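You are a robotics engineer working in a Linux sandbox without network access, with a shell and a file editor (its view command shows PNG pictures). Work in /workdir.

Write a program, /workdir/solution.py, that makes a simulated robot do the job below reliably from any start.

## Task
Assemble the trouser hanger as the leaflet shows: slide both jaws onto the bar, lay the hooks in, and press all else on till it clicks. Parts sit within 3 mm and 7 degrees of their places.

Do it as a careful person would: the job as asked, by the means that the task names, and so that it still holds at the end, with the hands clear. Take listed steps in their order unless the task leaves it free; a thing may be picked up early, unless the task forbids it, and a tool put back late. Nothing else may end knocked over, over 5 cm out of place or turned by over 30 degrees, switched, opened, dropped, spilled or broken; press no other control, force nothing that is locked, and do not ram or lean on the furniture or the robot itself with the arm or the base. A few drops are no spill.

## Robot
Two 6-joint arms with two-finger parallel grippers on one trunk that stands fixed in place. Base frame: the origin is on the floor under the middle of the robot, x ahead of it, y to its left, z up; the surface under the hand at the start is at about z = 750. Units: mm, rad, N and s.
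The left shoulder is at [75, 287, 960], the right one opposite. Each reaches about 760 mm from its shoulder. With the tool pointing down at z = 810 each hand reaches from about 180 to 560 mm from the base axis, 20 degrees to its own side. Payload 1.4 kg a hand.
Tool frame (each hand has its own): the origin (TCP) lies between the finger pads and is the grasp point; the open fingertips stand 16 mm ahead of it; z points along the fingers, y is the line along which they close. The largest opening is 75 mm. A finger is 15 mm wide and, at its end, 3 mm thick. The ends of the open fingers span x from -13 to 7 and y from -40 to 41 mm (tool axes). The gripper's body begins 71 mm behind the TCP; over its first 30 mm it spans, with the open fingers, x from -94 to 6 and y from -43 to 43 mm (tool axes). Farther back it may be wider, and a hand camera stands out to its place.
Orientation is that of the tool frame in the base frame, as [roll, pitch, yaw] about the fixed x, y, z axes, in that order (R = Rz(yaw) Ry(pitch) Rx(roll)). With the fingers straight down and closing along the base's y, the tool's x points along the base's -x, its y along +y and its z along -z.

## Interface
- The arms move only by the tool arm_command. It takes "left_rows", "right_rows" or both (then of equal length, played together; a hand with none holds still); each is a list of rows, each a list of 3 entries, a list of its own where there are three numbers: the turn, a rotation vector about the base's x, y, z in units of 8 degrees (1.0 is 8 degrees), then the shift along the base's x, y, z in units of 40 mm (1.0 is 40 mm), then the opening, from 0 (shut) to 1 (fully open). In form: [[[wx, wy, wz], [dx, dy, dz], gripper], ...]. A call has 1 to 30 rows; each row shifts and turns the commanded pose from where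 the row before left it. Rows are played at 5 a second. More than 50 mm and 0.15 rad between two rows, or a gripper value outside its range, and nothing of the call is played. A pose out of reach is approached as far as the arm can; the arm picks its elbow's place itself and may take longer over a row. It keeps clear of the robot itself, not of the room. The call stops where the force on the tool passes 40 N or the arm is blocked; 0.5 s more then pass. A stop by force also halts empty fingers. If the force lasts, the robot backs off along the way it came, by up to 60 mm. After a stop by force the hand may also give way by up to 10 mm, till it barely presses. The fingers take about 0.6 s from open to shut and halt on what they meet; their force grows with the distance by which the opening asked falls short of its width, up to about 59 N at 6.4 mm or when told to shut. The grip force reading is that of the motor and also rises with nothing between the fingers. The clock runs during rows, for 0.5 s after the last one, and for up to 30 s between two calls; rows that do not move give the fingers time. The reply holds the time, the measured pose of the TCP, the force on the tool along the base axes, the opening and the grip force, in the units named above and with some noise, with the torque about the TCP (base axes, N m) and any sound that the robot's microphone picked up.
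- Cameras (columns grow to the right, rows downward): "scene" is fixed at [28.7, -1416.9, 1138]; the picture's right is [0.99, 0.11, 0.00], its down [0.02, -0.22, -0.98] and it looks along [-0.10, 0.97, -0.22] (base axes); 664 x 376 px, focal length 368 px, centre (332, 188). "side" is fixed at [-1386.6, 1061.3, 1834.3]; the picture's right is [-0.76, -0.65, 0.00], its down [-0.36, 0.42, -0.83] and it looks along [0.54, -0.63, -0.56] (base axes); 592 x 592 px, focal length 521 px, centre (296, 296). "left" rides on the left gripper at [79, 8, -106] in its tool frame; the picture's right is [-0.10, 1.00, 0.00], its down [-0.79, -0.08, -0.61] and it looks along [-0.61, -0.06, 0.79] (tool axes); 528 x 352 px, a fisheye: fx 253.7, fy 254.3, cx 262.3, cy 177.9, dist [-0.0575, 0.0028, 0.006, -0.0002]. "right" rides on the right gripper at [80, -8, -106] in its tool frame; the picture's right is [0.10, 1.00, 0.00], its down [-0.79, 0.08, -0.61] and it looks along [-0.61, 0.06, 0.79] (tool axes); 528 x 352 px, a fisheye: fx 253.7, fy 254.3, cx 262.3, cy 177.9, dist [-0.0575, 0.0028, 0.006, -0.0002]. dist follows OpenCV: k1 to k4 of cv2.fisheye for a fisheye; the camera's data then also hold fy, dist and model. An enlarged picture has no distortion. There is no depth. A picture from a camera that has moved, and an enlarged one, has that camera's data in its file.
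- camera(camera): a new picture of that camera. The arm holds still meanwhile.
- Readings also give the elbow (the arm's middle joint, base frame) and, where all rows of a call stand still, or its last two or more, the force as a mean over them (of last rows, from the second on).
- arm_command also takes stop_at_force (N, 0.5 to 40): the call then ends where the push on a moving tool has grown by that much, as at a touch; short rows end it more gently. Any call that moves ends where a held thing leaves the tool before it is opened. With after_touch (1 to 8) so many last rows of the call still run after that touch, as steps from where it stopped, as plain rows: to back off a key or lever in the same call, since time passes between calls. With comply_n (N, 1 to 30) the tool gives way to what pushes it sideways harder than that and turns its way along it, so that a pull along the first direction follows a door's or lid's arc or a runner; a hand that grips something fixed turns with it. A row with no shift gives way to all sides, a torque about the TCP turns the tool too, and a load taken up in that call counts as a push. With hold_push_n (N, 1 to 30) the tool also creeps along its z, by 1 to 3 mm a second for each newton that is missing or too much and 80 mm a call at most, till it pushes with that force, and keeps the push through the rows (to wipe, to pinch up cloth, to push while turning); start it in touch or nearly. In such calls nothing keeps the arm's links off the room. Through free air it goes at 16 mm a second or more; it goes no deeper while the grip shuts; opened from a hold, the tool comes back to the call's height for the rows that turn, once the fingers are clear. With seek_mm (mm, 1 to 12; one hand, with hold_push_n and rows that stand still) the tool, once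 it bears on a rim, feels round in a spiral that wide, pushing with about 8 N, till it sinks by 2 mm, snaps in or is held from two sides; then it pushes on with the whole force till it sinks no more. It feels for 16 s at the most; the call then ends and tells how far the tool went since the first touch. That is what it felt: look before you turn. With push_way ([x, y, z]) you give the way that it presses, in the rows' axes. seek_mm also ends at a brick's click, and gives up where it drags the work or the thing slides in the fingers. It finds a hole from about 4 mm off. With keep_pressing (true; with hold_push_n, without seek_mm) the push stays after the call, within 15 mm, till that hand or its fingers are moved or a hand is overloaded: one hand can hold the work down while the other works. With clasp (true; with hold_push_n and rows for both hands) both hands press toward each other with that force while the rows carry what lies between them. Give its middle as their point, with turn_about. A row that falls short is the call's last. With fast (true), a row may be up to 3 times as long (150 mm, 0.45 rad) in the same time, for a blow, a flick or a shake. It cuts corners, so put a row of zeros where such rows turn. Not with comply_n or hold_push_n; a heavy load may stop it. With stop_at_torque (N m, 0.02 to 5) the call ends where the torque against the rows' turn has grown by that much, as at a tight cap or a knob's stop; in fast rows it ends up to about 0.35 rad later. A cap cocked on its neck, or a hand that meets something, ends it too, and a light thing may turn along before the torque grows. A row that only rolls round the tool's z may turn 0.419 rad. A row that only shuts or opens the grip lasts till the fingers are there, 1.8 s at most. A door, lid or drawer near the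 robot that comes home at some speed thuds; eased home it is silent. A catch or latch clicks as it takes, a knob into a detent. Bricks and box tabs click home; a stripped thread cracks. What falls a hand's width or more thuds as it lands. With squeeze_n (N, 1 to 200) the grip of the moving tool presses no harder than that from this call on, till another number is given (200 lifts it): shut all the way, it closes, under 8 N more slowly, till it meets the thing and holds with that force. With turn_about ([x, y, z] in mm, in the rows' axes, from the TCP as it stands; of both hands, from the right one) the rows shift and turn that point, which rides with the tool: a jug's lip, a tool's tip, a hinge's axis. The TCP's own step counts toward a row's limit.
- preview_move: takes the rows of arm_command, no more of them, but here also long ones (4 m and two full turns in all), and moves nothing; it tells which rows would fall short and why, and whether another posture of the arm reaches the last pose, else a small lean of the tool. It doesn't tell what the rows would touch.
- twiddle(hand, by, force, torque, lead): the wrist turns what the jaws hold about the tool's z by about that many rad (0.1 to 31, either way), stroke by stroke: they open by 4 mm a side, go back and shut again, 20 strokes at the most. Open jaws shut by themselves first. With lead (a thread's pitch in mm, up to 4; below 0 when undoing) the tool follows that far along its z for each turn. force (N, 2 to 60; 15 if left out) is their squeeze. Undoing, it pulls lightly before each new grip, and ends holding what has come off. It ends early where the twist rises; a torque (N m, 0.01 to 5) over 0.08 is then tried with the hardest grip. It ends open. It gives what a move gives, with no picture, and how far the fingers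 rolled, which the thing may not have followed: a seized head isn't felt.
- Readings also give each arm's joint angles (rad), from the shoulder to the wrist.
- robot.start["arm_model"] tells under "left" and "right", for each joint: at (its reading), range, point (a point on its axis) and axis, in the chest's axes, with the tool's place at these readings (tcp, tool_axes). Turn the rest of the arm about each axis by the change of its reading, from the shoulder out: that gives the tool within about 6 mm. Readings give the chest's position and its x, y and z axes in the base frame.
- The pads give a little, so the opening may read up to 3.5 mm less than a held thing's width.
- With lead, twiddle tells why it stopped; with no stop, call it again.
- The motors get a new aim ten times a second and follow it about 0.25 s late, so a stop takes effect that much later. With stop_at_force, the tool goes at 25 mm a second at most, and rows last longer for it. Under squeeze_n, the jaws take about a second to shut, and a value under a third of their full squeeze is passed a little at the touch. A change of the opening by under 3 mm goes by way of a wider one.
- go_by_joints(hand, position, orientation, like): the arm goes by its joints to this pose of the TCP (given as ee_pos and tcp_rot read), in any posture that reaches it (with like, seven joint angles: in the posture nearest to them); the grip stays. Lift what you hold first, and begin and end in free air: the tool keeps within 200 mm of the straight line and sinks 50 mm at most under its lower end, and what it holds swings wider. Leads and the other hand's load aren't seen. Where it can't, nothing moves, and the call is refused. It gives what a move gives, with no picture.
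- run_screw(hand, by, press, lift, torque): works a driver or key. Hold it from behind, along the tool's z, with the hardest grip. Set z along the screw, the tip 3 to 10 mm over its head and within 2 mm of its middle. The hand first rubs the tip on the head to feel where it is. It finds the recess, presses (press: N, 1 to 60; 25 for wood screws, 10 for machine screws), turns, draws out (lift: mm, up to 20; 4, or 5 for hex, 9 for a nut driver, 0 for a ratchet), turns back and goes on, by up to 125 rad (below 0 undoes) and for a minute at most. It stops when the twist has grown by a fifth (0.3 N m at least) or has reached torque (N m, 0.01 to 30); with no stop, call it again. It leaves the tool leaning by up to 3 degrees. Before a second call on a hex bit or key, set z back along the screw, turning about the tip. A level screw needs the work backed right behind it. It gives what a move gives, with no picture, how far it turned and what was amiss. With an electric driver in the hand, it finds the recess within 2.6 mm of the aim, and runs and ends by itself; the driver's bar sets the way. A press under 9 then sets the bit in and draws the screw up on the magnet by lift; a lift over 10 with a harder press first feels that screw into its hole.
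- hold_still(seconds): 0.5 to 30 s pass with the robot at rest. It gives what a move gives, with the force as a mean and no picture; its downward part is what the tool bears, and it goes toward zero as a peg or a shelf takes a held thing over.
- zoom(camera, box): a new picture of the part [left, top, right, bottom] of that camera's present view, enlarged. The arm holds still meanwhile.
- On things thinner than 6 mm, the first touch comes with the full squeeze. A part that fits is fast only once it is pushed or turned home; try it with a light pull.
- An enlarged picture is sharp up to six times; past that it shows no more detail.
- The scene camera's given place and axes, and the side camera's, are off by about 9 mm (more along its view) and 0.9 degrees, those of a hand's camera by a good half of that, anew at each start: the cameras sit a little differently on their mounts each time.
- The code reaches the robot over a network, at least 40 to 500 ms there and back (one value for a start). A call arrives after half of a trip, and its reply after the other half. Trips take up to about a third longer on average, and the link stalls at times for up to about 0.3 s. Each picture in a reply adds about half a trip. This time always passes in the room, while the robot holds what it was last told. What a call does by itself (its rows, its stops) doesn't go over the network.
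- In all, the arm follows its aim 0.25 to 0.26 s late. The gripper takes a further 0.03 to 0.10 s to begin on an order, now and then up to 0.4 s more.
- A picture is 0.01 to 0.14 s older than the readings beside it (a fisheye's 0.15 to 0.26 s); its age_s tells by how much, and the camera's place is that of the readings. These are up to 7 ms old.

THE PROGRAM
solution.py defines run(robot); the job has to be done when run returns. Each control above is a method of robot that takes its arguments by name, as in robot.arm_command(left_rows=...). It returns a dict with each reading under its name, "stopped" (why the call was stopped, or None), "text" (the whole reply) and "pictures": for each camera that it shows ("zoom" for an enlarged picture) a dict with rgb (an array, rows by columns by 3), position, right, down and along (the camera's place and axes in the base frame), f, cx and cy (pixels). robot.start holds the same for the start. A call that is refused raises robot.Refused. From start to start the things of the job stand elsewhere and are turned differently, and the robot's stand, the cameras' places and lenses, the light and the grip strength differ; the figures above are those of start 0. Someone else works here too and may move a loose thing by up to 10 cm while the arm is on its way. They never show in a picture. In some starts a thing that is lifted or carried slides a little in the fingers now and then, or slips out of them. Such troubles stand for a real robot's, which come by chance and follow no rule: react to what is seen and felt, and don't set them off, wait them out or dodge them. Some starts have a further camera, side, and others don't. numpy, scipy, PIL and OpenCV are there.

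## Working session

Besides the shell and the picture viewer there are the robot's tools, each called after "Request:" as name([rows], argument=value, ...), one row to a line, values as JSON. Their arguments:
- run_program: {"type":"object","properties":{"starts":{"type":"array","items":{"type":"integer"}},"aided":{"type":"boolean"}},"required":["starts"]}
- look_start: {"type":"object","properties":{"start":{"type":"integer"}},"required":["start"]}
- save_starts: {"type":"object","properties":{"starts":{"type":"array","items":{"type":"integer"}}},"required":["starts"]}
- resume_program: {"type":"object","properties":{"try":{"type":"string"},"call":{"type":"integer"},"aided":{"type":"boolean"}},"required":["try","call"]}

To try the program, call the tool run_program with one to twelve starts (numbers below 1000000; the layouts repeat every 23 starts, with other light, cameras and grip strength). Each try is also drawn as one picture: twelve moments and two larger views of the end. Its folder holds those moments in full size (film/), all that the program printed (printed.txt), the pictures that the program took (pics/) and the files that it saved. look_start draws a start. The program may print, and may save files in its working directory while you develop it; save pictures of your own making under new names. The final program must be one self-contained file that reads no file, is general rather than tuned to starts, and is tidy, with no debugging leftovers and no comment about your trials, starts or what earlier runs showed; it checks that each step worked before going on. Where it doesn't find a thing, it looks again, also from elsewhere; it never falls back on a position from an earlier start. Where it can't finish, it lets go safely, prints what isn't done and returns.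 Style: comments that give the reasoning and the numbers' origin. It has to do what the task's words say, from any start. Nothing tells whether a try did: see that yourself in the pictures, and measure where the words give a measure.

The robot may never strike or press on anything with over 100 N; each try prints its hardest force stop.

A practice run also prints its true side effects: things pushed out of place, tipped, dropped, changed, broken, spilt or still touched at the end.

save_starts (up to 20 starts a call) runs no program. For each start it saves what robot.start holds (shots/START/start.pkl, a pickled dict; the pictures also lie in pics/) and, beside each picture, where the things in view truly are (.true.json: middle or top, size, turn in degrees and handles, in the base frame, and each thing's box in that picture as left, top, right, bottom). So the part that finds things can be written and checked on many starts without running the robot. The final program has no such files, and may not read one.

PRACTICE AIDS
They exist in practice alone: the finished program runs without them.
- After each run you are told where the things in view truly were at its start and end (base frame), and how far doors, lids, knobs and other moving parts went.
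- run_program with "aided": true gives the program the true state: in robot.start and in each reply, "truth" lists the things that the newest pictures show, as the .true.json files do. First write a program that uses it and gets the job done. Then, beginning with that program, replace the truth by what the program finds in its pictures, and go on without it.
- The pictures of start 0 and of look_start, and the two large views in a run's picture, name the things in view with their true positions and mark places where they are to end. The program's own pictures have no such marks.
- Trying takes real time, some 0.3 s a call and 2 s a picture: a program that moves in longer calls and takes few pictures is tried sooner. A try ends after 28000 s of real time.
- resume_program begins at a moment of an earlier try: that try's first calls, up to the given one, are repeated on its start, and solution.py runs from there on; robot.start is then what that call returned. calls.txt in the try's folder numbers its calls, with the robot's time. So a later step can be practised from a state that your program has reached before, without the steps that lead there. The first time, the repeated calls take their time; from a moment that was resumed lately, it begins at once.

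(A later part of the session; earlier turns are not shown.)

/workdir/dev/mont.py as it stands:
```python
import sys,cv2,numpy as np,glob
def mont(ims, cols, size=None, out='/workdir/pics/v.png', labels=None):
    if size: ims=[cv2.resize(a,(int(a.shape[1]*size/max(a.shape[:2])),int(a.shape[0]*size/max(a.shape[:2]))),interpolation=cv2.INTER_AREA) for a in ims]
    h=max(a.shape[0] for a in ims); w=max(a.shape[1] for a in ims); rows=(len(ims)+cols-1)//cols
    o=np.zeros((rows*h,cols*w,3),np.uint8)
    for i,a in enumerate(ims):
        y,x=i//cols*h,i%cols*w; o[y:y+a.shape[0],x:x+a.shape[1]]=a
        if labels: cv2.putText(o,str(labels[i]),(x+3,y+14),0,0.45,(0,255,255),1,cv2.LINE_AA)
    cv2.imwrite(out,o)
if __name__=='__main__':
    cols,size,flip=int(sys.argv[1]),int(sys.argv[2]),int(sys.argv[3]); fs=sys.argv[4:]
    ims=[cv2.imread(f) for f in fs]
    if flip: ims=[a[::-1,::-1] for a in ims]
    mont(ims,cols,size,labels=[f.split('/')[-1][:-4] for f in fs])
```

View /workdir/pics/v.png

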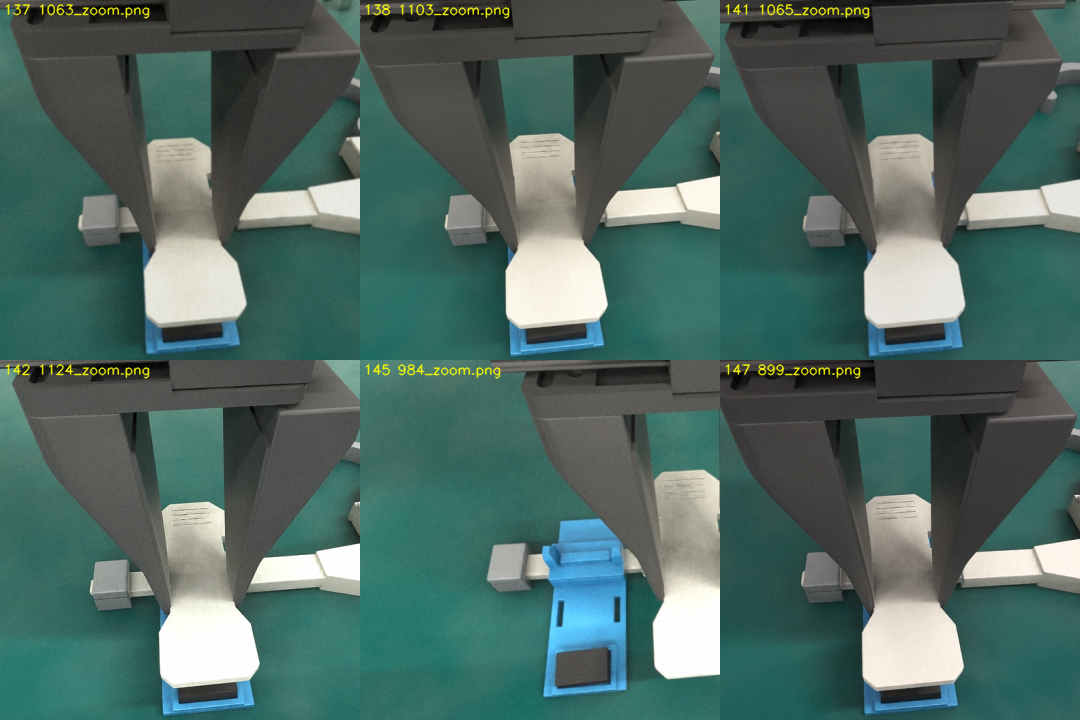

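Request:
run_program(starts=[124,125,126,127,128,129,130,131,132,133,134,135])

```text
start 124: the program ran to its end; ended at 1187 s after 1072 calls; force stops 1, the hardest at 40 N; side effects: none; picture: runs/036_start124/film.png
truly, at the start (base frame, mm): white hanger frame middle [358.0, -45.0, 759.0], turned -103.0 degrees; large grey hook middle [537.0, 132.0, 755.0], turned -50.0 degrees; small grey hook middle [616.0, -88.0, 756.0], turned 147.0 degrees; blue hanger jaw middle [389.0, 228.0, 761.0], turned 79.0 degrees; blue hanger jaw middle [518.0, -284.0, 761.0], turned 30.0 degrees; white neck cover middle [237.0, 159.0, 757.0], turned 151.0 degrees; red size button middle [550.0, -410.0, 755.0], turned 44.0 degrees; black grip pad middle [601.0, 285.0, 754.0], turned 151.0 degrees; white hanger lever middle [334.0, 346.0, 754.0], turned 67.0 degrees; wide steel spring middle [531.0, 278.0, 760.0], turned 168.0 degrees; grey end stop middle [462.0, 295.0, 757.0], turned 37.0 degrees; black grip pad middle [413.0, -298.0, 754.0], turned 91.0 degrees; white hanger lever middle [312.0, -357.0, 754.0], turned 170.0 degrees; wide steel spring middle [457.0, -83.0, 760.0], turned -13.0 degrees; grey end stop middle [533.0, -28.0, 757.0], turned 60.0 degrees; blue packet middle [325.0, 465.0, 758.0], turned -6.0 degrees
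truly, at the end (base frame, mm): white hanger frame middle [357.0, -47.0, 759.0], turned -103.0 degrees; large grey hook middle [409.0, -59.0, 755.0], turned -103.0 degrees; small grey hook middle [318.0, -38.0, 756.0], turned -103.0 degrees; blue hanger jaw middle [356.0, 75.0, 761.0], turned -104.0 degrees; blue hanger jaw middle [303.0, -156.0, 761.0], turned -103.0 degrees; white neck cover middle [372.0, -51.0, 759.0], turned -103.0 degrees; red size button middle [345.0, -45.0, 767.0], turned -97.0 degrees; black grip pad middle [321.0, 84.0, 757.0], turned -104.0 degrees; white hanger lever middle [356.0, 75.0, 765.0], turned -104.0 degrees; wide steel spring middle [349.0, 77.0, 761.0], turned -104.0 degrees; grey end stop middle [380.0, 106.0, 757.0], turned -103.0 degrees; black grip pad middle [268.0, -148.0, 757.0], turned 77.0 degrees; white hanger lever middle [303.0, -156.0, 765.0], turned -103.0 degrees; wide steel spring middle [295.0, -154.0, 761.0], turned -103.0 degrees; grey end stop middle [311.0, -196.0, 757.0], turned 79.0 degrees; blue packet middle [325.0, 465.0, 758.0], turned -6.0 degrees
truly, parts that move: brown mailer right inner wall turns from 90 (shut) to 0 (open) degrees: 0 at the start, 0 to 0 on the way, 0 at the end
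the right arm was stopped: stopped in row 2 (right hand): the force on the tool passed its limit at 40 N (the readings are from after the stop); the commanded pose is now the measured one
The hanger is assembled.

start 125: the program ran to its end; ended at 3037 s after 2611 calls; force stops 0; side effects: none; picture: runs/036_start125/film.png
truly, at the start (base frame, mm): white hanger frame middle [454.0, 22.0, 759.0], turned -169.0 degrees; large grey hook middle [609.0, 383.0, 755.0], turned 72.0 degrees; small grey hook middle [585.0, -100.0, 756.0], turned -11.0 degrees; blue hanger jaw middle [441.0, 257.0, 761.0], turned 177.0 degrees; blue hanger jaw middle [524.0, -223.0, 761.0], turned 25.0 degrees; white neck cover middle [667.0, 209.0, 757.0], turned 14.0 degrees; red size button middle [341.0, -106.0, 755.0], turned -31.0 degrees; black grip pad middle [525.0, 224.0, 754.0], turned -89.0 degrees; white hanger lever middle [459.0, 410.0, 754.0], turned -134.0 degrees; wide steel spring middle [634.0, 134.0, 760.0], turned -122.0 degrees; grey end stop middle [434.0, 111.0, 757.0], turned 84.0 degrees; black grip pad middle [429.0, -86.0, 754.0], turned 89.0 degrees; white hanger lever middle [391.0, -299.0, 754.0], turned -175.0 degrees; wide steel spring middle [470.0, -356.0, 760.0], turned 135.0 degrees; grey end stop middle [303.0, -176.0, 757.0], turned -102.0 degrees; blue packet middle [375.0, 515.0, 758.0], turned -6.0 degrees
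truly, at the end (base frame, mm): white hanger frame middle [397.0, 8.0, 759.0], turned -79.0 degrees; large grey hook middle [449.0, 18.0, 755.0], turned -78.0 degrees; small grey hook middle [358.0, 0.0, 756.0], turned -79.0 degrees; blue hanger jaw middle [348.0, 119.0, 761.0], turned -80.0 degrees; blue hanger jaw middle [392.0, -113.0, 761.0], turned -77.0 degrees; white neck cover middle [412.0, 11.0, 759.0], turned -79.0 degrees; red size button middle [386.0, 6.0, 767.0], turned -41.0 degrees; black grip pad middle [525.0, 224.0, 754.0], turned -89.0 degrees; white hanger lever middle [459.0, 410.0, 754.0], turned -134.0 degrees; wide steel spring middle [634.0, 134.0, 760.0], turned -122.0 degrees; grey end stop middle [430.0, 156.0, 757.0], turned 91.0 degrees; black grip pad middle [358.0, -79.0, 757.0], turned 87.0 degrees; white hanger lever middle [391.0, -299.0, 754.0], turned -175.0 degrees; wide steel spring middle [470.0, -356.0, 760.0], turned 135.0 degrees; grey end stop middle [303.0, -176.0, 757.0], turned -102.0 degrees; teal dryer arm middle [375.0, -509.0, 758.0], turned 2.0 degrees
the pad is no longer where it was
no way to move the pad
the pad has been moved
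the pad is no longer where it was
the pad is not to be found
the pad is not to be found
the pad is not to be found
the pad is not to be found
the pad is not to be found
the pad is not to be found
the pad is not to be found
the pad is not to be found
the pad is not to be found
the pad is not to be found
the pad is not to be found
the pad is not to be found
the pad is not to be found
the pad is not to be found
the pad is not to be found
the pad is not to be found
the pad is not to be found
the pad is not to be found
the pad is not to be found
the pad is not to be found
Not done: pad on the left, pad on the right, end stop on the left, end stop on the right, lever on the left, lever on the right, spring on the left, spring on the right.

start 126: the program ran to its end; ended at 1528 s after 1132 calls; force stops 0; side effects: none; picture: runs/036_start126/film.png
truly, at the start (base frame, mm): white hanger frame middle [489.0, 33.0, 759.0], turned -82.0 degrees; large grey hook middle [625.0, 10.0, 755.0], turned 50.0 degrees; small grey hook middle [357.0, -107.0, 756.0], turned 67.0 degrees; blue hanger jaw middle [477.0, 318.0, 761.0], turned 20.0 degrees; blue hanger jaw middle [617.0, -235.0, 761.0], turned -173.0 degrees; white neck cover middle [401.0, 361.0, 757.0], turned -27.0 degrees; red size button middle [511.0, -303.0, 755.0], turned -8.0 degrees; black grip pad middle [404.0, -35.0, 754.0], turned -78.0 degrees; white hanger lever middle [603.0, 165.0, 754.0], turned 10.0 degrees; wide steel spring middle [314.0, 207.0, 760.0], turned 64.0 degrees; grey end stop middle [339.0, -2.0, 757.0], turned -110.0 degrees; black grip pad middle [502.0, -213.0, 754.0], turned -105.0 degrees; white hanger lever middle [449.0, -205.0, 754.0], turned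 1.0 degrees; wide steel spring middle [654.0, -125.0, 760.0], turned -37.0 degrees; grey end stop middle [302.0, 114.0, 757.0], turned 128.0 degrees; teal dryer arm middle [375.0, -459.0, 758.0], turned 2.0 degrees
truly, at the end (base frame, mm): white hanger frame middle [397.0, 79.0, 759.0], turned -78.0 degrees; large grey hook middle [449.0, 90.0, 755.0], turned -78.0 degrees; small grey hook middle [358.0, 71.0, 756.0], turned -79.0 degrees; blue hanger jaw middle [345.0, 189.0, 761.0], turned -80.0 degrees; blue hanger jaw middle [395.0, -42.0, 761.0], turned -78.0 degrees; white neck cover middle [413.0, 82.0, 759.0], turned -77.0 degrees; red size button middle [386.0, 77.0, 767.0], turned 34.0 degrees; white hanger lever middle [345.0, 189.0, 765.0], turned -80.0 degrees; wide steel spring middle [337.0, 188.0, 761.0], turned 101.0 degrees; grey end stop middle [418.0, -75.0, 757.0], turned -77.0 degrees; black grip pad middle [360.0, -49.0, 757.0], turned -79.0 degrees; white hanger lever middle [395.0, -42.0, 765.0], turned -77.0 degrees; wide steel spring middle [387.0, -43.0, 761.0], turned -77.0 degrees; grey end stop middle [353.0, 228.0, 757.0], turned 102.0 degrees; teal dryer arm middle [375.0, -459.0, 758.0], turned 2.0 degrees; teal dryer arm middle [375.0, -523.0, 758.0], turned 180.0 degrees
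truly, parts that move: brown mailer right inner wall turns from 90 (shut) to 0 (open) degrees: 0 at the start, 0 to 0 on the way, 0 at the end
The hanger is assembled.

start 127: the program ran to its end; ended at 1682 s after 1131 calls; force stops 0; side effects: none; picture: runs/036_start127/film.png
truly, at the start (base frame, mm): white hanger frame middle [399.0, -9.0, 759.0], turned -89.0 degrees; large grey hook middle [594.0, 203.0, 755.0], turned -14.0 degrees; small grey hook middle [301.0, 66.0, 756.0], turned -42.0 degrees; blue hanger jaw middle [404.0, 312.0, 761.0], turned -14.0 degrees; blue hanger jaw middle [356.0, -219.0, 761.0], turned 82.0 degrees; white neck cover middle [416.0, 443.0, 757.0], turned 116.0 degrees; red size button middle [552.0, 4.0, 755.0], turned 73.0 degrees; black grip pad middle [290.0, 182.0, 754.0], turned 28.0 degrees; white hanger lever middle [275.0, 326.0, 754.0], turned 163.0 degrees; wide steel spring middle [513.0, 40.0, 760.0], turned 175.0 degrees; grey end stop middle [236.0, 146.0, 757.0], turned 6.0 degrees; black grip pad middle [447.0, -456.0, 754.0], turned -111.0 degrees; white hanger lever middle [290.0, -31.0, 754.0], turned 86.0 degrees; wide steel spring middle [566.0, -141.0, 760.0], turned 75.0 degrees; grey end stop middle [509.0, -53.0, 757.0], turned -139.0 degrees; blue packet middle [325.0, 515.0, 758.0], turned -6.0 degrees
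truly, at the end (base frame, mm): white hanger frame middle [392.0, 63.0, 759.0], turned -91.0 degrees; large grey hook middle [445.0, 62.0, 755.0], turned -92.0 degrees; small grey hook middle [352.0, 64.0, 756.0], turned -92.0 degrees; blue hanger jaw middle [366.0, 182.0, 761.0], turned -91.0 degrees; blue hanger jaw middle [361.0, -54.0, 761.0], turned -91.0 degrees; white neck cover middle [407.0, 63.0, 759.0], turned 89.0 degrees; red size button middle [380.0, 64.0, 767.0], turned 36.0 degrees; black grip pad middle [330.0, 182.0, 757.0], turned 91.0 degrees; white hanger lever middle [366.0, 182.0, 765.0], turned -91.0 degrees; wide steel spring middle [358.0, 182.0, 761.0], turned 89.0 degrees; grey end stop middle [383.0, 218.0, 757.0], turned -92.0 degrees; black grip pad middle [325.0, -54.0, 757.0], turned -92.0 degrees; white hanger lever middle [361.0, -54.0, 765.0], turned -91.0 degrees; wide steel spring middle [353.0, -54.0, 761.0], turned 89.0 degrees; grey end stop middle [377.0, -91.0, 757.0], turned -90.0 degrees; blue packet middle [325.0, 515.0, 758.0], turned -6.0 degrees
truly, parts that move: brown mailer right inner wall turns from 90 (shut) to 0 (open) degrees: 0 at the start, 0 to 0 on the way, 0 at the end
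the left arm was stopped: stopped in row 8 (left hand): the held thing left the tool; the commanded pose is now the measured one
The hanger is assembled.

start 128: the program ran to its end; ended at 1447 s after 1117 calls; force stops 0; side effects: none; picture: runs/036_start128/film.png
truly, at the start (base frame, mm): white hanger frame middle [457.0, 40.0, 759.0], turned -90.0 degrees; large grey hook middle [603.0, 153.0, 755.0], turned 177.0 degrees; small grey hook middle [288.0, -45.0, 756.0], turned 153.0 degrees; blue hanger jaw middle [347.0, 98.0, 761.0], turned 84.0 degrees; blue hanger jaw middle [379.0, -72.0, 761.0], turned -176.0 degrees; white neck cover middle [449.0, 428.0, 757.0], turned -171.0 degrees; red size button middle [634.0, -77.0, 755.0], turned 149.0 degrees; black grip pad middle [438.0, 257.0, 754.0], turned -149.0 degrees; white hanger lever middle [333.0, 327.0, 754.0], turned -56.0 degrees; wide steel spring middle [566.0, 47.0, 760.0], turned 89.0 degrees; grey end stop middle [526.0, 270.0, 757.0], turned -63.0 degrees; black grip pad middle [312.0, -140.0, 754.0], turned 110.0 degrees; white hanger lever middle [358.0, -340.0, 754.0], turned 13.0 degrees; wide steel spring middle [508.0, -238.0, 760.0], turned -78.0 degrees; grey end stop middle [515.0, -293.0, 757.0], turned 172.0 degrees; blue packet middle [375.0, 565.0, 758.0], turned -6.0 degrees
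truly, at the end (base frame, mm): white hanger frame middle [367.0, 71.0, 759.0], turned -89.0 degrees; large grey hook middle [420.0, 72.0, 755.0], turned -88.0 degrees; small grey hook middle [326.0, 71.0, 756.0], turned -90.0 degrees; blue hanger jaw middle [337.0, 188.0, 761.0], turned -89.0 degrees; blue hanger jaw middle [341.0, -48.0, 761.0], turned -89.0 degrees; white neck cover middle [382.0, 71.0, 759.0], turned 91.0 degrees; red size button middle [355.0, 71.0, 767.0], turned 123.0 degrees; black grip pad middle [301.0, 188.0, 757.0], turned -89.0 degrees; white hanger lever middle [337.0, 188.0, 765.0], turned -89.0 degrees; wide steel spring middle [329.0, 188.0, 761.0], turned 91.0 degrees; grey end stop middle [352.0, 225.0, 757.0], turned -88.0 degrees; black grip pad middle [305.0, -49.0, 757.0], turned 92.0 degrees; white hanger lever middle [341.0, -48.0, 765.0], turned -89.0 degrees; wide steel spring middle [333.0, -48.0, 761.0], turned -88.0 degrees; grey end stop middle [357.0, -84.0, 757.0], turned -88.0 degrees; teal dryer arm middle [375.0, -459.0, 758.0], turned 2.0 degrees
truly, parts that move: brown mailer right inner wall turns from 90 (shut) to 0 (open) degrees: 0 at the start, 0 to 0 on the way, 0 at the end
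The hanger is assembled.

start 129: the program ran to its end; ended at 1356 s after 1091 calls; force stops 0; side effects: none; picture: runs/036_start129/film.png
truly, at the start (base frame, mm): white hanger frame middle [447.0, 134.0, 759.0], turned 174.0 degrees; large grey hook middle [577.0, 281.0, 755.0], turned 44.0 degrees; small grey hook middle [567.0, -76.0, 756.0], turned 92.0 degrees; blue hanger jaw middle [315.0, 368.0, 761.0], turned 172.0 degrees; blue hanger jaw middle [452.0, -86.0, 761.0], turned -175.0 degrees; white neck cover middle [583.0, 457.0, 757.0], turned 90.0 degrees; red size button middle [339.0, -134.0, 755.0], turned -154.0 degrees; black grip pad middle [494.0, 332.0, 754.0], turned -83.0 degrees; white hanger lever middle [442.0, 440.0, 754.0], turned 24.0 degrees; wide steel spring middle [432.0, 214.0, 760.0], turned -19.0 degrees; grey end stop middle [381.0, 321.0, 757.0], turned -23.0 degrees; black grip pad middle [598.0, -179.0, 754.0], turned -41.0 degrees; white hanger lever middle [308.0, -246.0, 754.0], turned -93.0 degrees; wide steel spring middle [378.0, -62.0, 760.0], turned -75.0 degrees; grey end stop middle [255.0, 23.0, 757.0], turned 73.0 degrees; teal dryer arm middle [325.0, -409.0, 758.0], turned 2.0 degrees
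truly, at the end (base frame, mm): white hanger frame middle [366.0, 72.0, 759.0], turned -91.0 degrees; large grey hook middle [419.0, 73.0, 755.0], turned -89.0 degrees; small grey hook middle [325.0, 72.0, 756.0], turned -89.0 degrees; blue hanger jaw middle [339.0, 189.0, 761.0], turned -91.0 degrees; blue hanger jaw middle [337.0, -45.0, 761.0], turned -90.0 degrees; white neck cover middle [381.0, 72.0, 759.0], turned 90.0 degrees; red size button middle [354.0, 72.0, 767.0], turned -160.0 degrees; black grip pad middle [303.0, 190.0, 757.0], turned -90.0 degrees; white hanger lever middle [339.0, 189.0, 765.0], turned -91.0 degrees; wide steel spring middle [331.0, 189.0, 761.0], turned -91.0 degrees; grey end stop middle [355.0, 227.0, 757.0], turned -91.0 degrees; black grip pad middle [301.0, -45.0, 757.0], turned -90.0 degrees; white hanger lever middle [337.0, -45.0, 765.0], turned -90.0 degrees; wide steel spring middle [329.0, -45.0, 761.0], turned -90.0 degrees; grey end stop middle [352.0, -83.0, 757.0], turned 92.0 degrees; teal dryer arm middle [325.0, -473.0, 758.0], turned 180.0 degrees
The hanger is assembled.

start 130: the program ran to its end; ended at 1320 s after 1237 calls; force stops 0; side effects: none; picture: runs/036_start130/film.png
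truly, at the start (base frame, mm): white hanger frame middle [457.0, 90.0, 759.0], turned -90.0 degrees; large grey hook middle [573.0, 244.0, 755.0], turned 131.0 degrees; small grey hook middle [474.0, -152.0, 756.0], turned -84.0 degrees; blue hanger jaw middle [356.0, 370.0, 761.0], turned -123.0 degrees; blue hanger jaw middle [608.0, -35.0, 761.0], turned 2.0 degrees; white neck cover middle [328.0, 229.0, 757.0], turned -51.0 degrees; red size button middle [461.0, -273.0, 755.0], turned -123.0 degrees; black grip pad middle [359.0, 91.0, 754.0], turned 56.0 degrees; white hanger lever middle [503.0, 485.0, 754.0], turned 93.0 degrees; wide steel spring middle [515.0, 370.0, 760.0], turned 5.0 degrees; grey end stop middle [522.0, 152.0, 757.0], turned 154.0 degrees; black grip pad middle [588.0, 108.0, 754.0], turned 2.0 degrees; white hanger lever middle [663.0, -207.0, 754.0], turned -178.0 degrees; wide steel spring middle [334.0, 30.0, 760.0], turned 26.0 degrees; grey end stop middle [300.0, 87.0, 757.0], turned 95.0 degrees; teal dryer arm middle [375.0, -409.0, 758.0], turned 2.0 degrees
truly, at the end (base frame, mm): white hanger frame middle [391.0, -60.0, 759.0], turned -98.0 degrees; large grey hook middle [444.0, -68.0, 755.0], turned -98.0 degrees; small grey hook middle [351.0, -54.0, 756.0], turned -99.0 degrees; blue hanger jaw middle [381.0, 60.0, 761.0], turned -98.0 degrees; blue hanger jaw middle [346.0, -172.0, 761.0], turned -98.0 degrees; white neck cover middle [406.0, -63.0, 759.0], turned -98.0 degrees; red size button middle [379.0, -59.0, 767.0], turned -101.0 degrees; black grip pad middle [310.0, -167.0, 757.0], turned 81.0 degrees; white hanger lever middle [381.0, 60.0, 765.0], turned -98.0 degrees; wide steel spring middle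 [373.0, 61.0, 761.0], turned 81.0 degrees; grey end stop middle [402.0, 95.0, 757.0], turned 81.0 degrees; white hanger lever middle [346.0, -173.0, 765.0], turned -98.0 degrees; wide steel spring middle [338.0, -171.0, 761.0], turned -98.0 degrees; grey end stop middle [357.0, -212.0, 757.0], turned 83.0 degrees; teal dryer arm middle [375.0, -473.0, 758.0], turned 180.0 degrees; teal dryer arm middle [375.0, -409.0, 758.0], turned 2.0 degrees
The hanger is assembled.

start 131: the program ran to its end; ended at 1135 s after 1028 calls; force stops 0; side effects: none; picture: runs/036_start131/film.png
truly, at the start (base frame, mm): white hanger frame middle [422.0, 86.0, 759.0], turned -92.0 degrees; large grey hook middle [537.0, 46.0, 755.0], turned -39.0 degrees; small grey hook middle [308.0, -191.0, 756.0], turned -52.0 degrees; blue hanger jaw middle [475.0, 326.0, 761.0], turned 2.0 degrees; blue hanger jaw middle [399.0, -339.0, 761.0], turned 108.0 degrees; white neck cover middle [251.0, 340.0, 757.0], turned -5.0 degrees; red size button middle [318.0, -87.0, 755.0], turned 104.0 degrees; black grip pad middle [263.0, 383.0, 754.0], turned -158.0 degrees; white hanger lever middle [325.0, 316.0, 754.0], turned -20.0 degrees; wide steel spring middle [475.0, 412.0, 760.0], turned -65.0 degrees; grey end stop middle [572.0, 501.0, 757.0], turned 136.0 degrees; black grip pad middle [573.0, -129.0, 754.0], turned 66.0 degrees; white hanger lever middle [493.0, -165.0, 754.0], turned 102.0 degrees; wide steel spring middle [413.0, -270.0, 760.0], turned 96.0 degrees; grey end stop middle [323.0, 118.0, 757.0], turned -29.0 degrees; teal dryer arm middle [325.0, -409.0, 758.0], turned 2.0 degrees
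truly, at the end (base frame, mm): white hanger frame middle [419.0, 83.0, 759.0], turned -92.0 degrees; large grey hook middle [473.0, 82.0, 755.0], turned -91.0 degrees; small grey hook middle [379.0, 84.0, 756.0], turned -92.0 degrees; blue hanger jaw middle [396.0, 201.0, 761.0], turned -92.0 degrees; blue hanger jaw middle [387.0, -34.0, 761.0], turned -91.0 degrees; white neck cover middle [435.0, 82.0, 759.0], turned -92.0 degrees; red size button middle [407.0, 83.0, 767.0], turned 119.0 degrees; black grip pad middle [360.0, 203.0, 757.0], turned -91.0 degrees; white hanger lever middle [396.0, 201.0, 765.0], turned -92.0 degrees; wide steel spring middle [388.0, 202.0, 761.0], turned -92.0 degrees; grey end stop middle [413.0, 238.0, 757.0], turned -89.0 degrees; black grip pad middle [351.0, -34.0, 757.0], turned 88.0 degrees; white hanger lever middle [387.0, -34.0, 765.0], turned -91.0 degrees; wide steel spring middle [379.0, -34.0, 761.0], turned 89.0 degrees; grey end stop middle [402.0, -72.0, 757.0], turned -93.0 degrees; teal dryer arm middle [325.0, -473.0, 758.0], turned 180.0 degrees
The hanger is assembled.

start 132: the program ran to its end; ended at 1944 s after 1387 calls; force stops 0; side effects: none; picture: runs/036_start132/film.png
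truly, at the start (base frame, mm): white hanger frame middle [453.0, -55.0, 759.0], turned -91.0 degrees; large grey hook middle [556.0, 60.0, 755.0], turned -6.0 degrees; small grey hook middle [570.0, -126.0, 756.0], turned 105.0 degrees; blue hanger jaw middle [314.0, 51.0, 761.0], turned 45.0 degrees; blue hanger jaw middle [381.0, -345.0, 761.0], turned 60.0 degrees; white neck cover middle [506.0, 245.0, 757.0], turned -15.0 degrees; red size button middle [313.0, -428.0, 755.0], turned -79.0 degrees; black grip pad middle [512.0, 160.0, 754.0], turned -88.0 degrees; white hanger lever middle [333.0, 151.0, 754.0], turned -112.0 degrees; wide steel spring middle [334.0, 262.0, 760.0], turned -18.0 degrees; grey end stop middle [350.0, -82.0, 757.0], turned -145.0 degrees; black grip pad middle [368.0, -247.0, 754.0], turned 107.0 degrees; white hanger lever middle [633.0, -381.0, 754.0], turned 48.0 degrees; wide steel spring middle [293.0, -119.0, 760.0], turned 99.0 degrees; grey end stop middle [382.0, -150.0, 757.0], turned 84.0 degrees; blue packet middle [375.0, 465.0, 758.0], turned -6.0 degrees
truly, at the end (base frame, mm): white hanger frame middle [429.0, 65.0, 759.0], turned -90.0 degrees; large grey hook middle [482.0, 64.0, 755.0], turned -90.0 degrees; small grey hook middle [389.0, 65.0, 756.0], turned -91.0 degrees; blue hanger jaw middle [401.0, 183.0, 761.0], turned -88.0 degrees; blue hanger jaw middle [401.0, -53.0, 761.0], turned -90.0 degrees; white neck cover middle [444.0, 65.0, 759.0], turned -90.0 degrees; red size button middle [417.0, 65.0, 767.0], turned -31.0 degrees; black grip pad middle [365.0, 182.0, 757.0], turned -88.0 degrees; white hanger lever middle [401.0, 183.0, 765.0], turned -88.0 degrees; wide steel spring middle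 [393.0, 183.0, 761.0], turned -88.0 degrees; grey end stop middle [417.0, 220.0, 757.0], turned -88.0 degrees; black grip pad middle [365.0, -54.0, 757.0], turned 88.0 degrees; white hanger lever middle [401.0, -53.0, 765.0], turned -90.0 degrees; wide steel spring middle [393.0, -54.0, 761.0], turned 90.0 degrees; grey end stop middle [417.0, -90.0, 757.0], turned 93.0 degrees; blue packet middle [375.0, 465.0, 758.0], turned -6.0 degrees
the jaw has been moved
the fingers did not get round the large hook
The hanger is assembled.

start 133: the program ran to its end; ended at 1619 s after 1224 calls; force stops 0; side effects: none; picture: runs/036_start133/film.png
truly, at the start (base frame, mm): white hanger frame middle [454.0, -114.0, 759.0], turned -87.0 degrees; large grey hook middle [581.0, 53.0, 755.0], turned -60.0 degrees; small grey hook middle [331.0, -244.0, 756.0], turned 170.0 degrees; blue hanger jaw middle [593.0, 214.0, 761.0], turned -133.0 degrees; blue hanger jaw middle [468.0, -523.0, 761.0], turned -153.0 degrees; white neck cover middle [386.0, 97.0, 757.0], turned -29.0 degrees; red size button middle [607.0, -233.0, 755.0], turned -44.0 degrees; black grip pad middle [362.0, 29.0, 754.0], turned 14.0 degrees; white hanger lever middle [317.0, -34.0, 754.0], turned -94.0 degrees; wide steel spring middle [614.0, -135.0, 760.0], turned 149.0 degrees; grey end stop middle [461.0, 84.0, 757.0], turned 160.0 degrees; black grip pad middle [558.0, -521.0, 754.0], turned -67.0 degrees; white hanger lever middle [354.0, -498.0, 754.0], turned 114.0 degrees; wide steel spring middle [273.0, -308.0, 760.0], turned -93.0 degrees; grey end stop middle [348.0, -313.0, 757.0], turned -84.0 degrees; blue packet middle [375.0, 415.0, 758.0], turned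 -6.0 degrees
truly, at the end (base frame, mm): white hanger frame middle [396.0, 55.0, 759.0], turned -81.0 degrees; large grey hook middle [448.0, 64.0, 755.0], turned -81.0 degrees; small grey hook middle [356.0, 49.0, 756.0], turned -82.0 degrees; blue hanger jaw middle [350.0, 168.0, 761.0], turned -81.0 degrees; blue hanger jaw middle [388.0, -65.0, 761.0], turned -83.0 degrees; white neck cover middle [411.0, 58.0, 759.0], turned 99.0 degrees; red size button middle [384.0, 53.0, 767.0], turned -31.0 degrees; white hanger lever middle [350.0, 168.0, 765.0], turned -81.0 degrees; wide steel spring middle [342.0, 167.0, 761.0], turned -81.0 degrees; grey end stop middle [359.0, 206.0, 757.0], turned 101.0 degrees; black grip pad middle [352.0, -70.0, 757.0], turned -83.0 degrees; white hanger lever middle [388.0, -65.0, 765.0], turned -83.0 degrees; wide steel spring middle [380.0, -66.0, 761.0], turned -83.0 degrees; grey end stop middle [410.0, -100.0, 757.0], turned 100.0 degrees; blue packet middle [375.0, 415.0, 758.0], turned -6.0 degrees; brown mailer right front ear middle [313.0, 605.0, 751.0], turned to -0.0 degrees (shut 90.0, open 0.0)
truly, parts that move: brown mailer right front ear turns from 90 (shut) to 0 (open) degrees: -0 at the start, -0 to -0 on the way, -0 at the end; brown mailer right inner wall turns from 90 (shut) to 0 (open) degrees: 0 at the start, 0 to 0 on the way, 0 at the end; brown mailer right outer wall turns from 90 (shut) to 0 (open) degrees: 0 at the start, 0 to 0 on the way, 0 at the end
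the left arm was stopped: stopped in row 7 (left hand): the held thing left the tool; the commanded pose is now the measured one
The hanger is assembled.

start 134: the program ran to its end; ended at 1543 s after 1258 calls; force stops 0; side effects: none; picture: runs/036_start134/film.png
truly, at the start (base frame, mm): white hanger frame middle [529.0, 102.0, 759.0], turned -86.0 degrees; large grey hook middle [395.0, 242.0, 755.0], turned -21.0 degrees; small grey hook middle [667.0, 26.0, 756.0], turned 88.0 degrees; blue hanger jaw middle [398.0, 31.0, 761.0], turned 164.0 degrees; blue hanger jaw middle [508.0, -141.0, 761.0], turned 179.0 degrees; white neck cover middle [686.0, 127.0, 757.0], turned 110.0 degrees; red size button middle [436.0, -147.0, 755.0], turned 56.0 degrees; black grip pad middle [678.0, 234.0, 754.0], turned 177.0 degrees; white hanger lever middle [686.0, 322.0, 754.0], turned -120.0 degrees; wide steel spring middle [561.0, 514.0, 760.0], turned 162.0 degrees; grey end stop middle [405.0, 114.0, 757.0], turned -176.0 degrees; black grip pad middle [328.0, -206.0, 754.0], turned -32.0 degrees; white hanger lever middle [548.0, -249.0, 754.0], turned 47.0 degrees; wide steel spring middle [448.0, -349.0, 760.0], turned -67.0 degrees; grey end stop middle [508.0, -337.0, 757.0], turned 65.0 degrees; blue packet middle [425.0, 565.0, 758.0], turned -6.0 degrees
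truly, at the end (base frame, mm): white hanger frame middle [420.0, -2.0, 759.0], turned -90.0 degrees; large grey hook middle [473.0, -2.0, 755.0], turned -90.0 degrees; small grey hook middle [379.0, -2.0, 756.0], turned -91.0 degrees; blue hanger jaw middle [391.0, 116.0, 761.0], turned -92.0 degrees; blue hanger jaw middle [392.0, -121.0, 761.0], turned -91.0 degrees; white neck cover middle [435.0, -2.0, 759.0], turned 91.0 degrees; red size button middle [408.0, -3.0, 767.0], turned -61.0 degrees; black grip pad middle [355.0, 117.0, 757.0], turned 89.0 degrees; white hanger lever middle [391.0, 116.0, 765.0], turned -91.0 degrees; wide steel spring middle [383.0, 116.0, 761.0], turned 89.0 degrees; grey end stop middle [407.0, 152.0, 757.0], turned 89.0 degrees; black grip pad middle [356.0, -120.0, 757.0], turned -93.0 degrees; white hanger lever middle [392.0, -121.0, 765.0], turned -91.0 degrees; wide steel spring middle [384.0, -121.0, 761.0], turned -91.0 degrees; grey end stop middle [408.0, -158.0, 757.0], turned 90.0 degrees; teal dryer arm middle [425.0, -459.0, 758.0], turned 2.0 degrees
the small hook is no longer where it was
The hanger is assembled.

start 135: the program ran to its end; ended at 1816 s after 1400 calls; force stops 0; side effects: none; picture: runs/036_start135/film.png
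truly, at the start (base frame, mm): white hanger frame middle [496.0, 13.0, 759.0], turned -92.0 degrees; large grey hook middle [377.0, 21.0, 755.0], turned 39.0 degrees; small grey hook middle [577.0, -306.0, 756.0], turned -80.0 degrees; blue hanger jaw middle [400.0, 368.0, 761.0], turned 53.0 degrees; blue hanger jaw middle [406.0, -211.0, 761.0], turned -120.0 degrees; white neck cover middle [617.0, 235.0, 757.0], turned -130.0 degrees; red size button middle [642.0, -224.0, 755.0], turned 170.0 degrees; black grip pad middle [359.0, 163.0, 754.0], turned 48.0 degrees; white hanger lever middle [612.0, 330.0, 754.0], turned 120.0 degrees; wide steel spring middle [484.0, 241.0, 760.0], turned 90.0 degrees; grey end stop middle [632.0, 179.0, 757.0], turned 126.0 degrees; black grip pad middle [545.0, -232.0, 754.0], turned 34.0 degrees; white hanger lever middle [518.0, -415.0, 754.0], turned -44.0 degrees; wide steel spring middle [438.0, -292.0, 760.0], turned -105.0 degrees; grey end stop middle [330.0, -263.0, 757.0], turned 115.0 degrees
truly, at the end (base frame, mm): white hanger frame middle [428.0, 80.0, 759.0], turned -88.0 degrees; large grey hook middle [481.0, 81.0, 755.0], turned -88.0 degrees; small grey hook middle [388.0, 78.0, 756.0], turned -88.0 degrees; blue hanger jaw middle [395.0, 196.0, 761.0], turned -88.0 degrees; blue hanger jaw middle [404.0, -39.0, 761.0], turned -87.0 degrees; white neck cover middle [443.0, 80.0, 759.0], turned -88.0 degrees; red size button middle [416.0, 79.0, 767.0], turned -97.0 degrees; white hanger lever middle [395.0, 196.0, 765.0], turned -88.0 degrees; wide steel spring middle [387.0, 196.0, 761.0], turned 92.0 degrees; grey end stop middle [410.0, 234.0, 757.0], turned 92.0 degrees; black grip pad middle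 [368.0, -40.0, 757.0], turned 93.0 degrees; white hanger lever middle [404.0, -39.0, 765.0], turned -87.0 degrees; wide steel spring middle [396.0, -39.0, 761.0], turned -87.0 degrees; grey end stop middle [422.0, -76.0, 757.0], turned -90.0 degrees; teal dryer arm middle [425.0, -509.0, 758.0], turned 2.0 degrees; blue packet middle [425.0, 515.0, 758.0], turned -6.0 degrees
truly, parts that move: brown mailer right front ear turns from 90 (shut) to 0 (open) degrees: -0 at the start, -0 to -0 on the way, -0 at the end; brown mailer right inner wall turns from 90 (shut) to 0 (open) degrees: 0 at the start, 0 to 0 on the way, 0 at the end; brown mailer right wall top turns from 90 (shut) to 0 (open) degrees: 0 at the start, 0 to 0 on the way, 0 at the end
the fingers did not get round the button
the end stop is no longer where it was
The hanger is assembled.
```

```bash
cd /workdir; cmp solution.py /tmp/solution_035.py && echo same; wc solution.py; ls runs | tail -15; ls runs/036_start125; cat runs/036_start125/printed.txt | head -60; ls runs/036_start125/pics | wc -l; cat dev/raw.py; cat dev/padpic.py
```

```text
same
  2458  15406 123605 solution.py
035_start145
035_start146
035_start147
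036_start124
036_start125
036_start126
036_start127
036_start128
036_start129
036_start130
036_start131
036_start132
036_start133
036_start134
036_start135
calls.txt
film
film.png
pics
printed.txt
solution.py
the pad is no longer where it was
no way to move the pad
the pad has been moved
the pad is no longer where it was
the pad is not to be found
the pad is not to be found
the pad is not to be found
the pad is not to be found
the pad is not to be found
the pad is not to be found
the pad is not to be found
the pad is not to be found
the pad is not to be found
the pad is not to be found
the pad is not to be found
the pad is not to be found
the pad is not to be found
the pad is not to be found
the pad is not to be found
the pad is not to be found
the pad is not to be found
the pad is not to be found
the pad is not to be found
the pad is not to be found
Not done: pad on the left, pad on the right, end stop on the left, end stop on the right, lever on the left, lever on the right, spring on the left, spring on the right.
3006
import sys,glob,os,cv2,numpy as np
sys.path.insert(0,'/workdir/dev')
from mont import mont
cols,size,run,a,b=int(sys.argv[1]),int(sys.argv[2]),sys.argv[3],int(sys.argv[4]),int(sys.argv[5]); st=int(sys.argv[6]) if len(sys.argv)>6 else 1
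fs=sorted(glob.glob(f'/workdir/runs/{run}/pics/*.png'),key=lambda f:int(os.path.basename(f).split('_')[0]))
fs=[f for f in fs if a<=int(os.path.basename(f).split('_')[0])<=b][::st]
print(len(fs)); mont([np.ascontiguousarray(cv2.imread(f)[::-1,::-1]) for f in fs],cols,size,labels=[os.path.basename(f).split('_')[0] for f in fs])
exec(open('/workdir/dev/L.py').read())
ims=[];L=[]
for a in sys.argv[2:]:
    s,x,y=map(int,a.split(',')); p=np.array([x,y,760.])
    for f in sorted(glob.glob(f'/workdir/runs/{sys.argv[1]}_start{s}/pics/*zoom.png'),key=lambda f:-int(os.path.basename(f).split('_')[0])):
        c=loadpic(f); v=View(c,camera_pose(c)); b=(likeness(v.image,'blue')>.5)&(v.image[...,2]>110)
        dark=((likeness(v.image,'black')>.5)&(v.image[...,1]<90)).astype(np.uint8); n,lab,st,ce=cv2.connectedComponentsWithStats(dark); ok=False
        for k in range(1,n):
            if 700<st[k,4]<15000 and np.linalg.norm(v.on_plane([ce[k]],760)[0]-p)<45:
                m=(lab==k).astype(np.uint8); ring=(cv2.dilate(m,np.ones((17,17),np.uint8))-m)>0; ok|=b[ring].mean()>.4
        if ok: ims.append(np.ascontiguousarray(cv2.imread(f)[::-1,::-1])); L.append(f'{s} {os.path.basename(f)}'); break
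mont(ims,3,360,labels=L)
```

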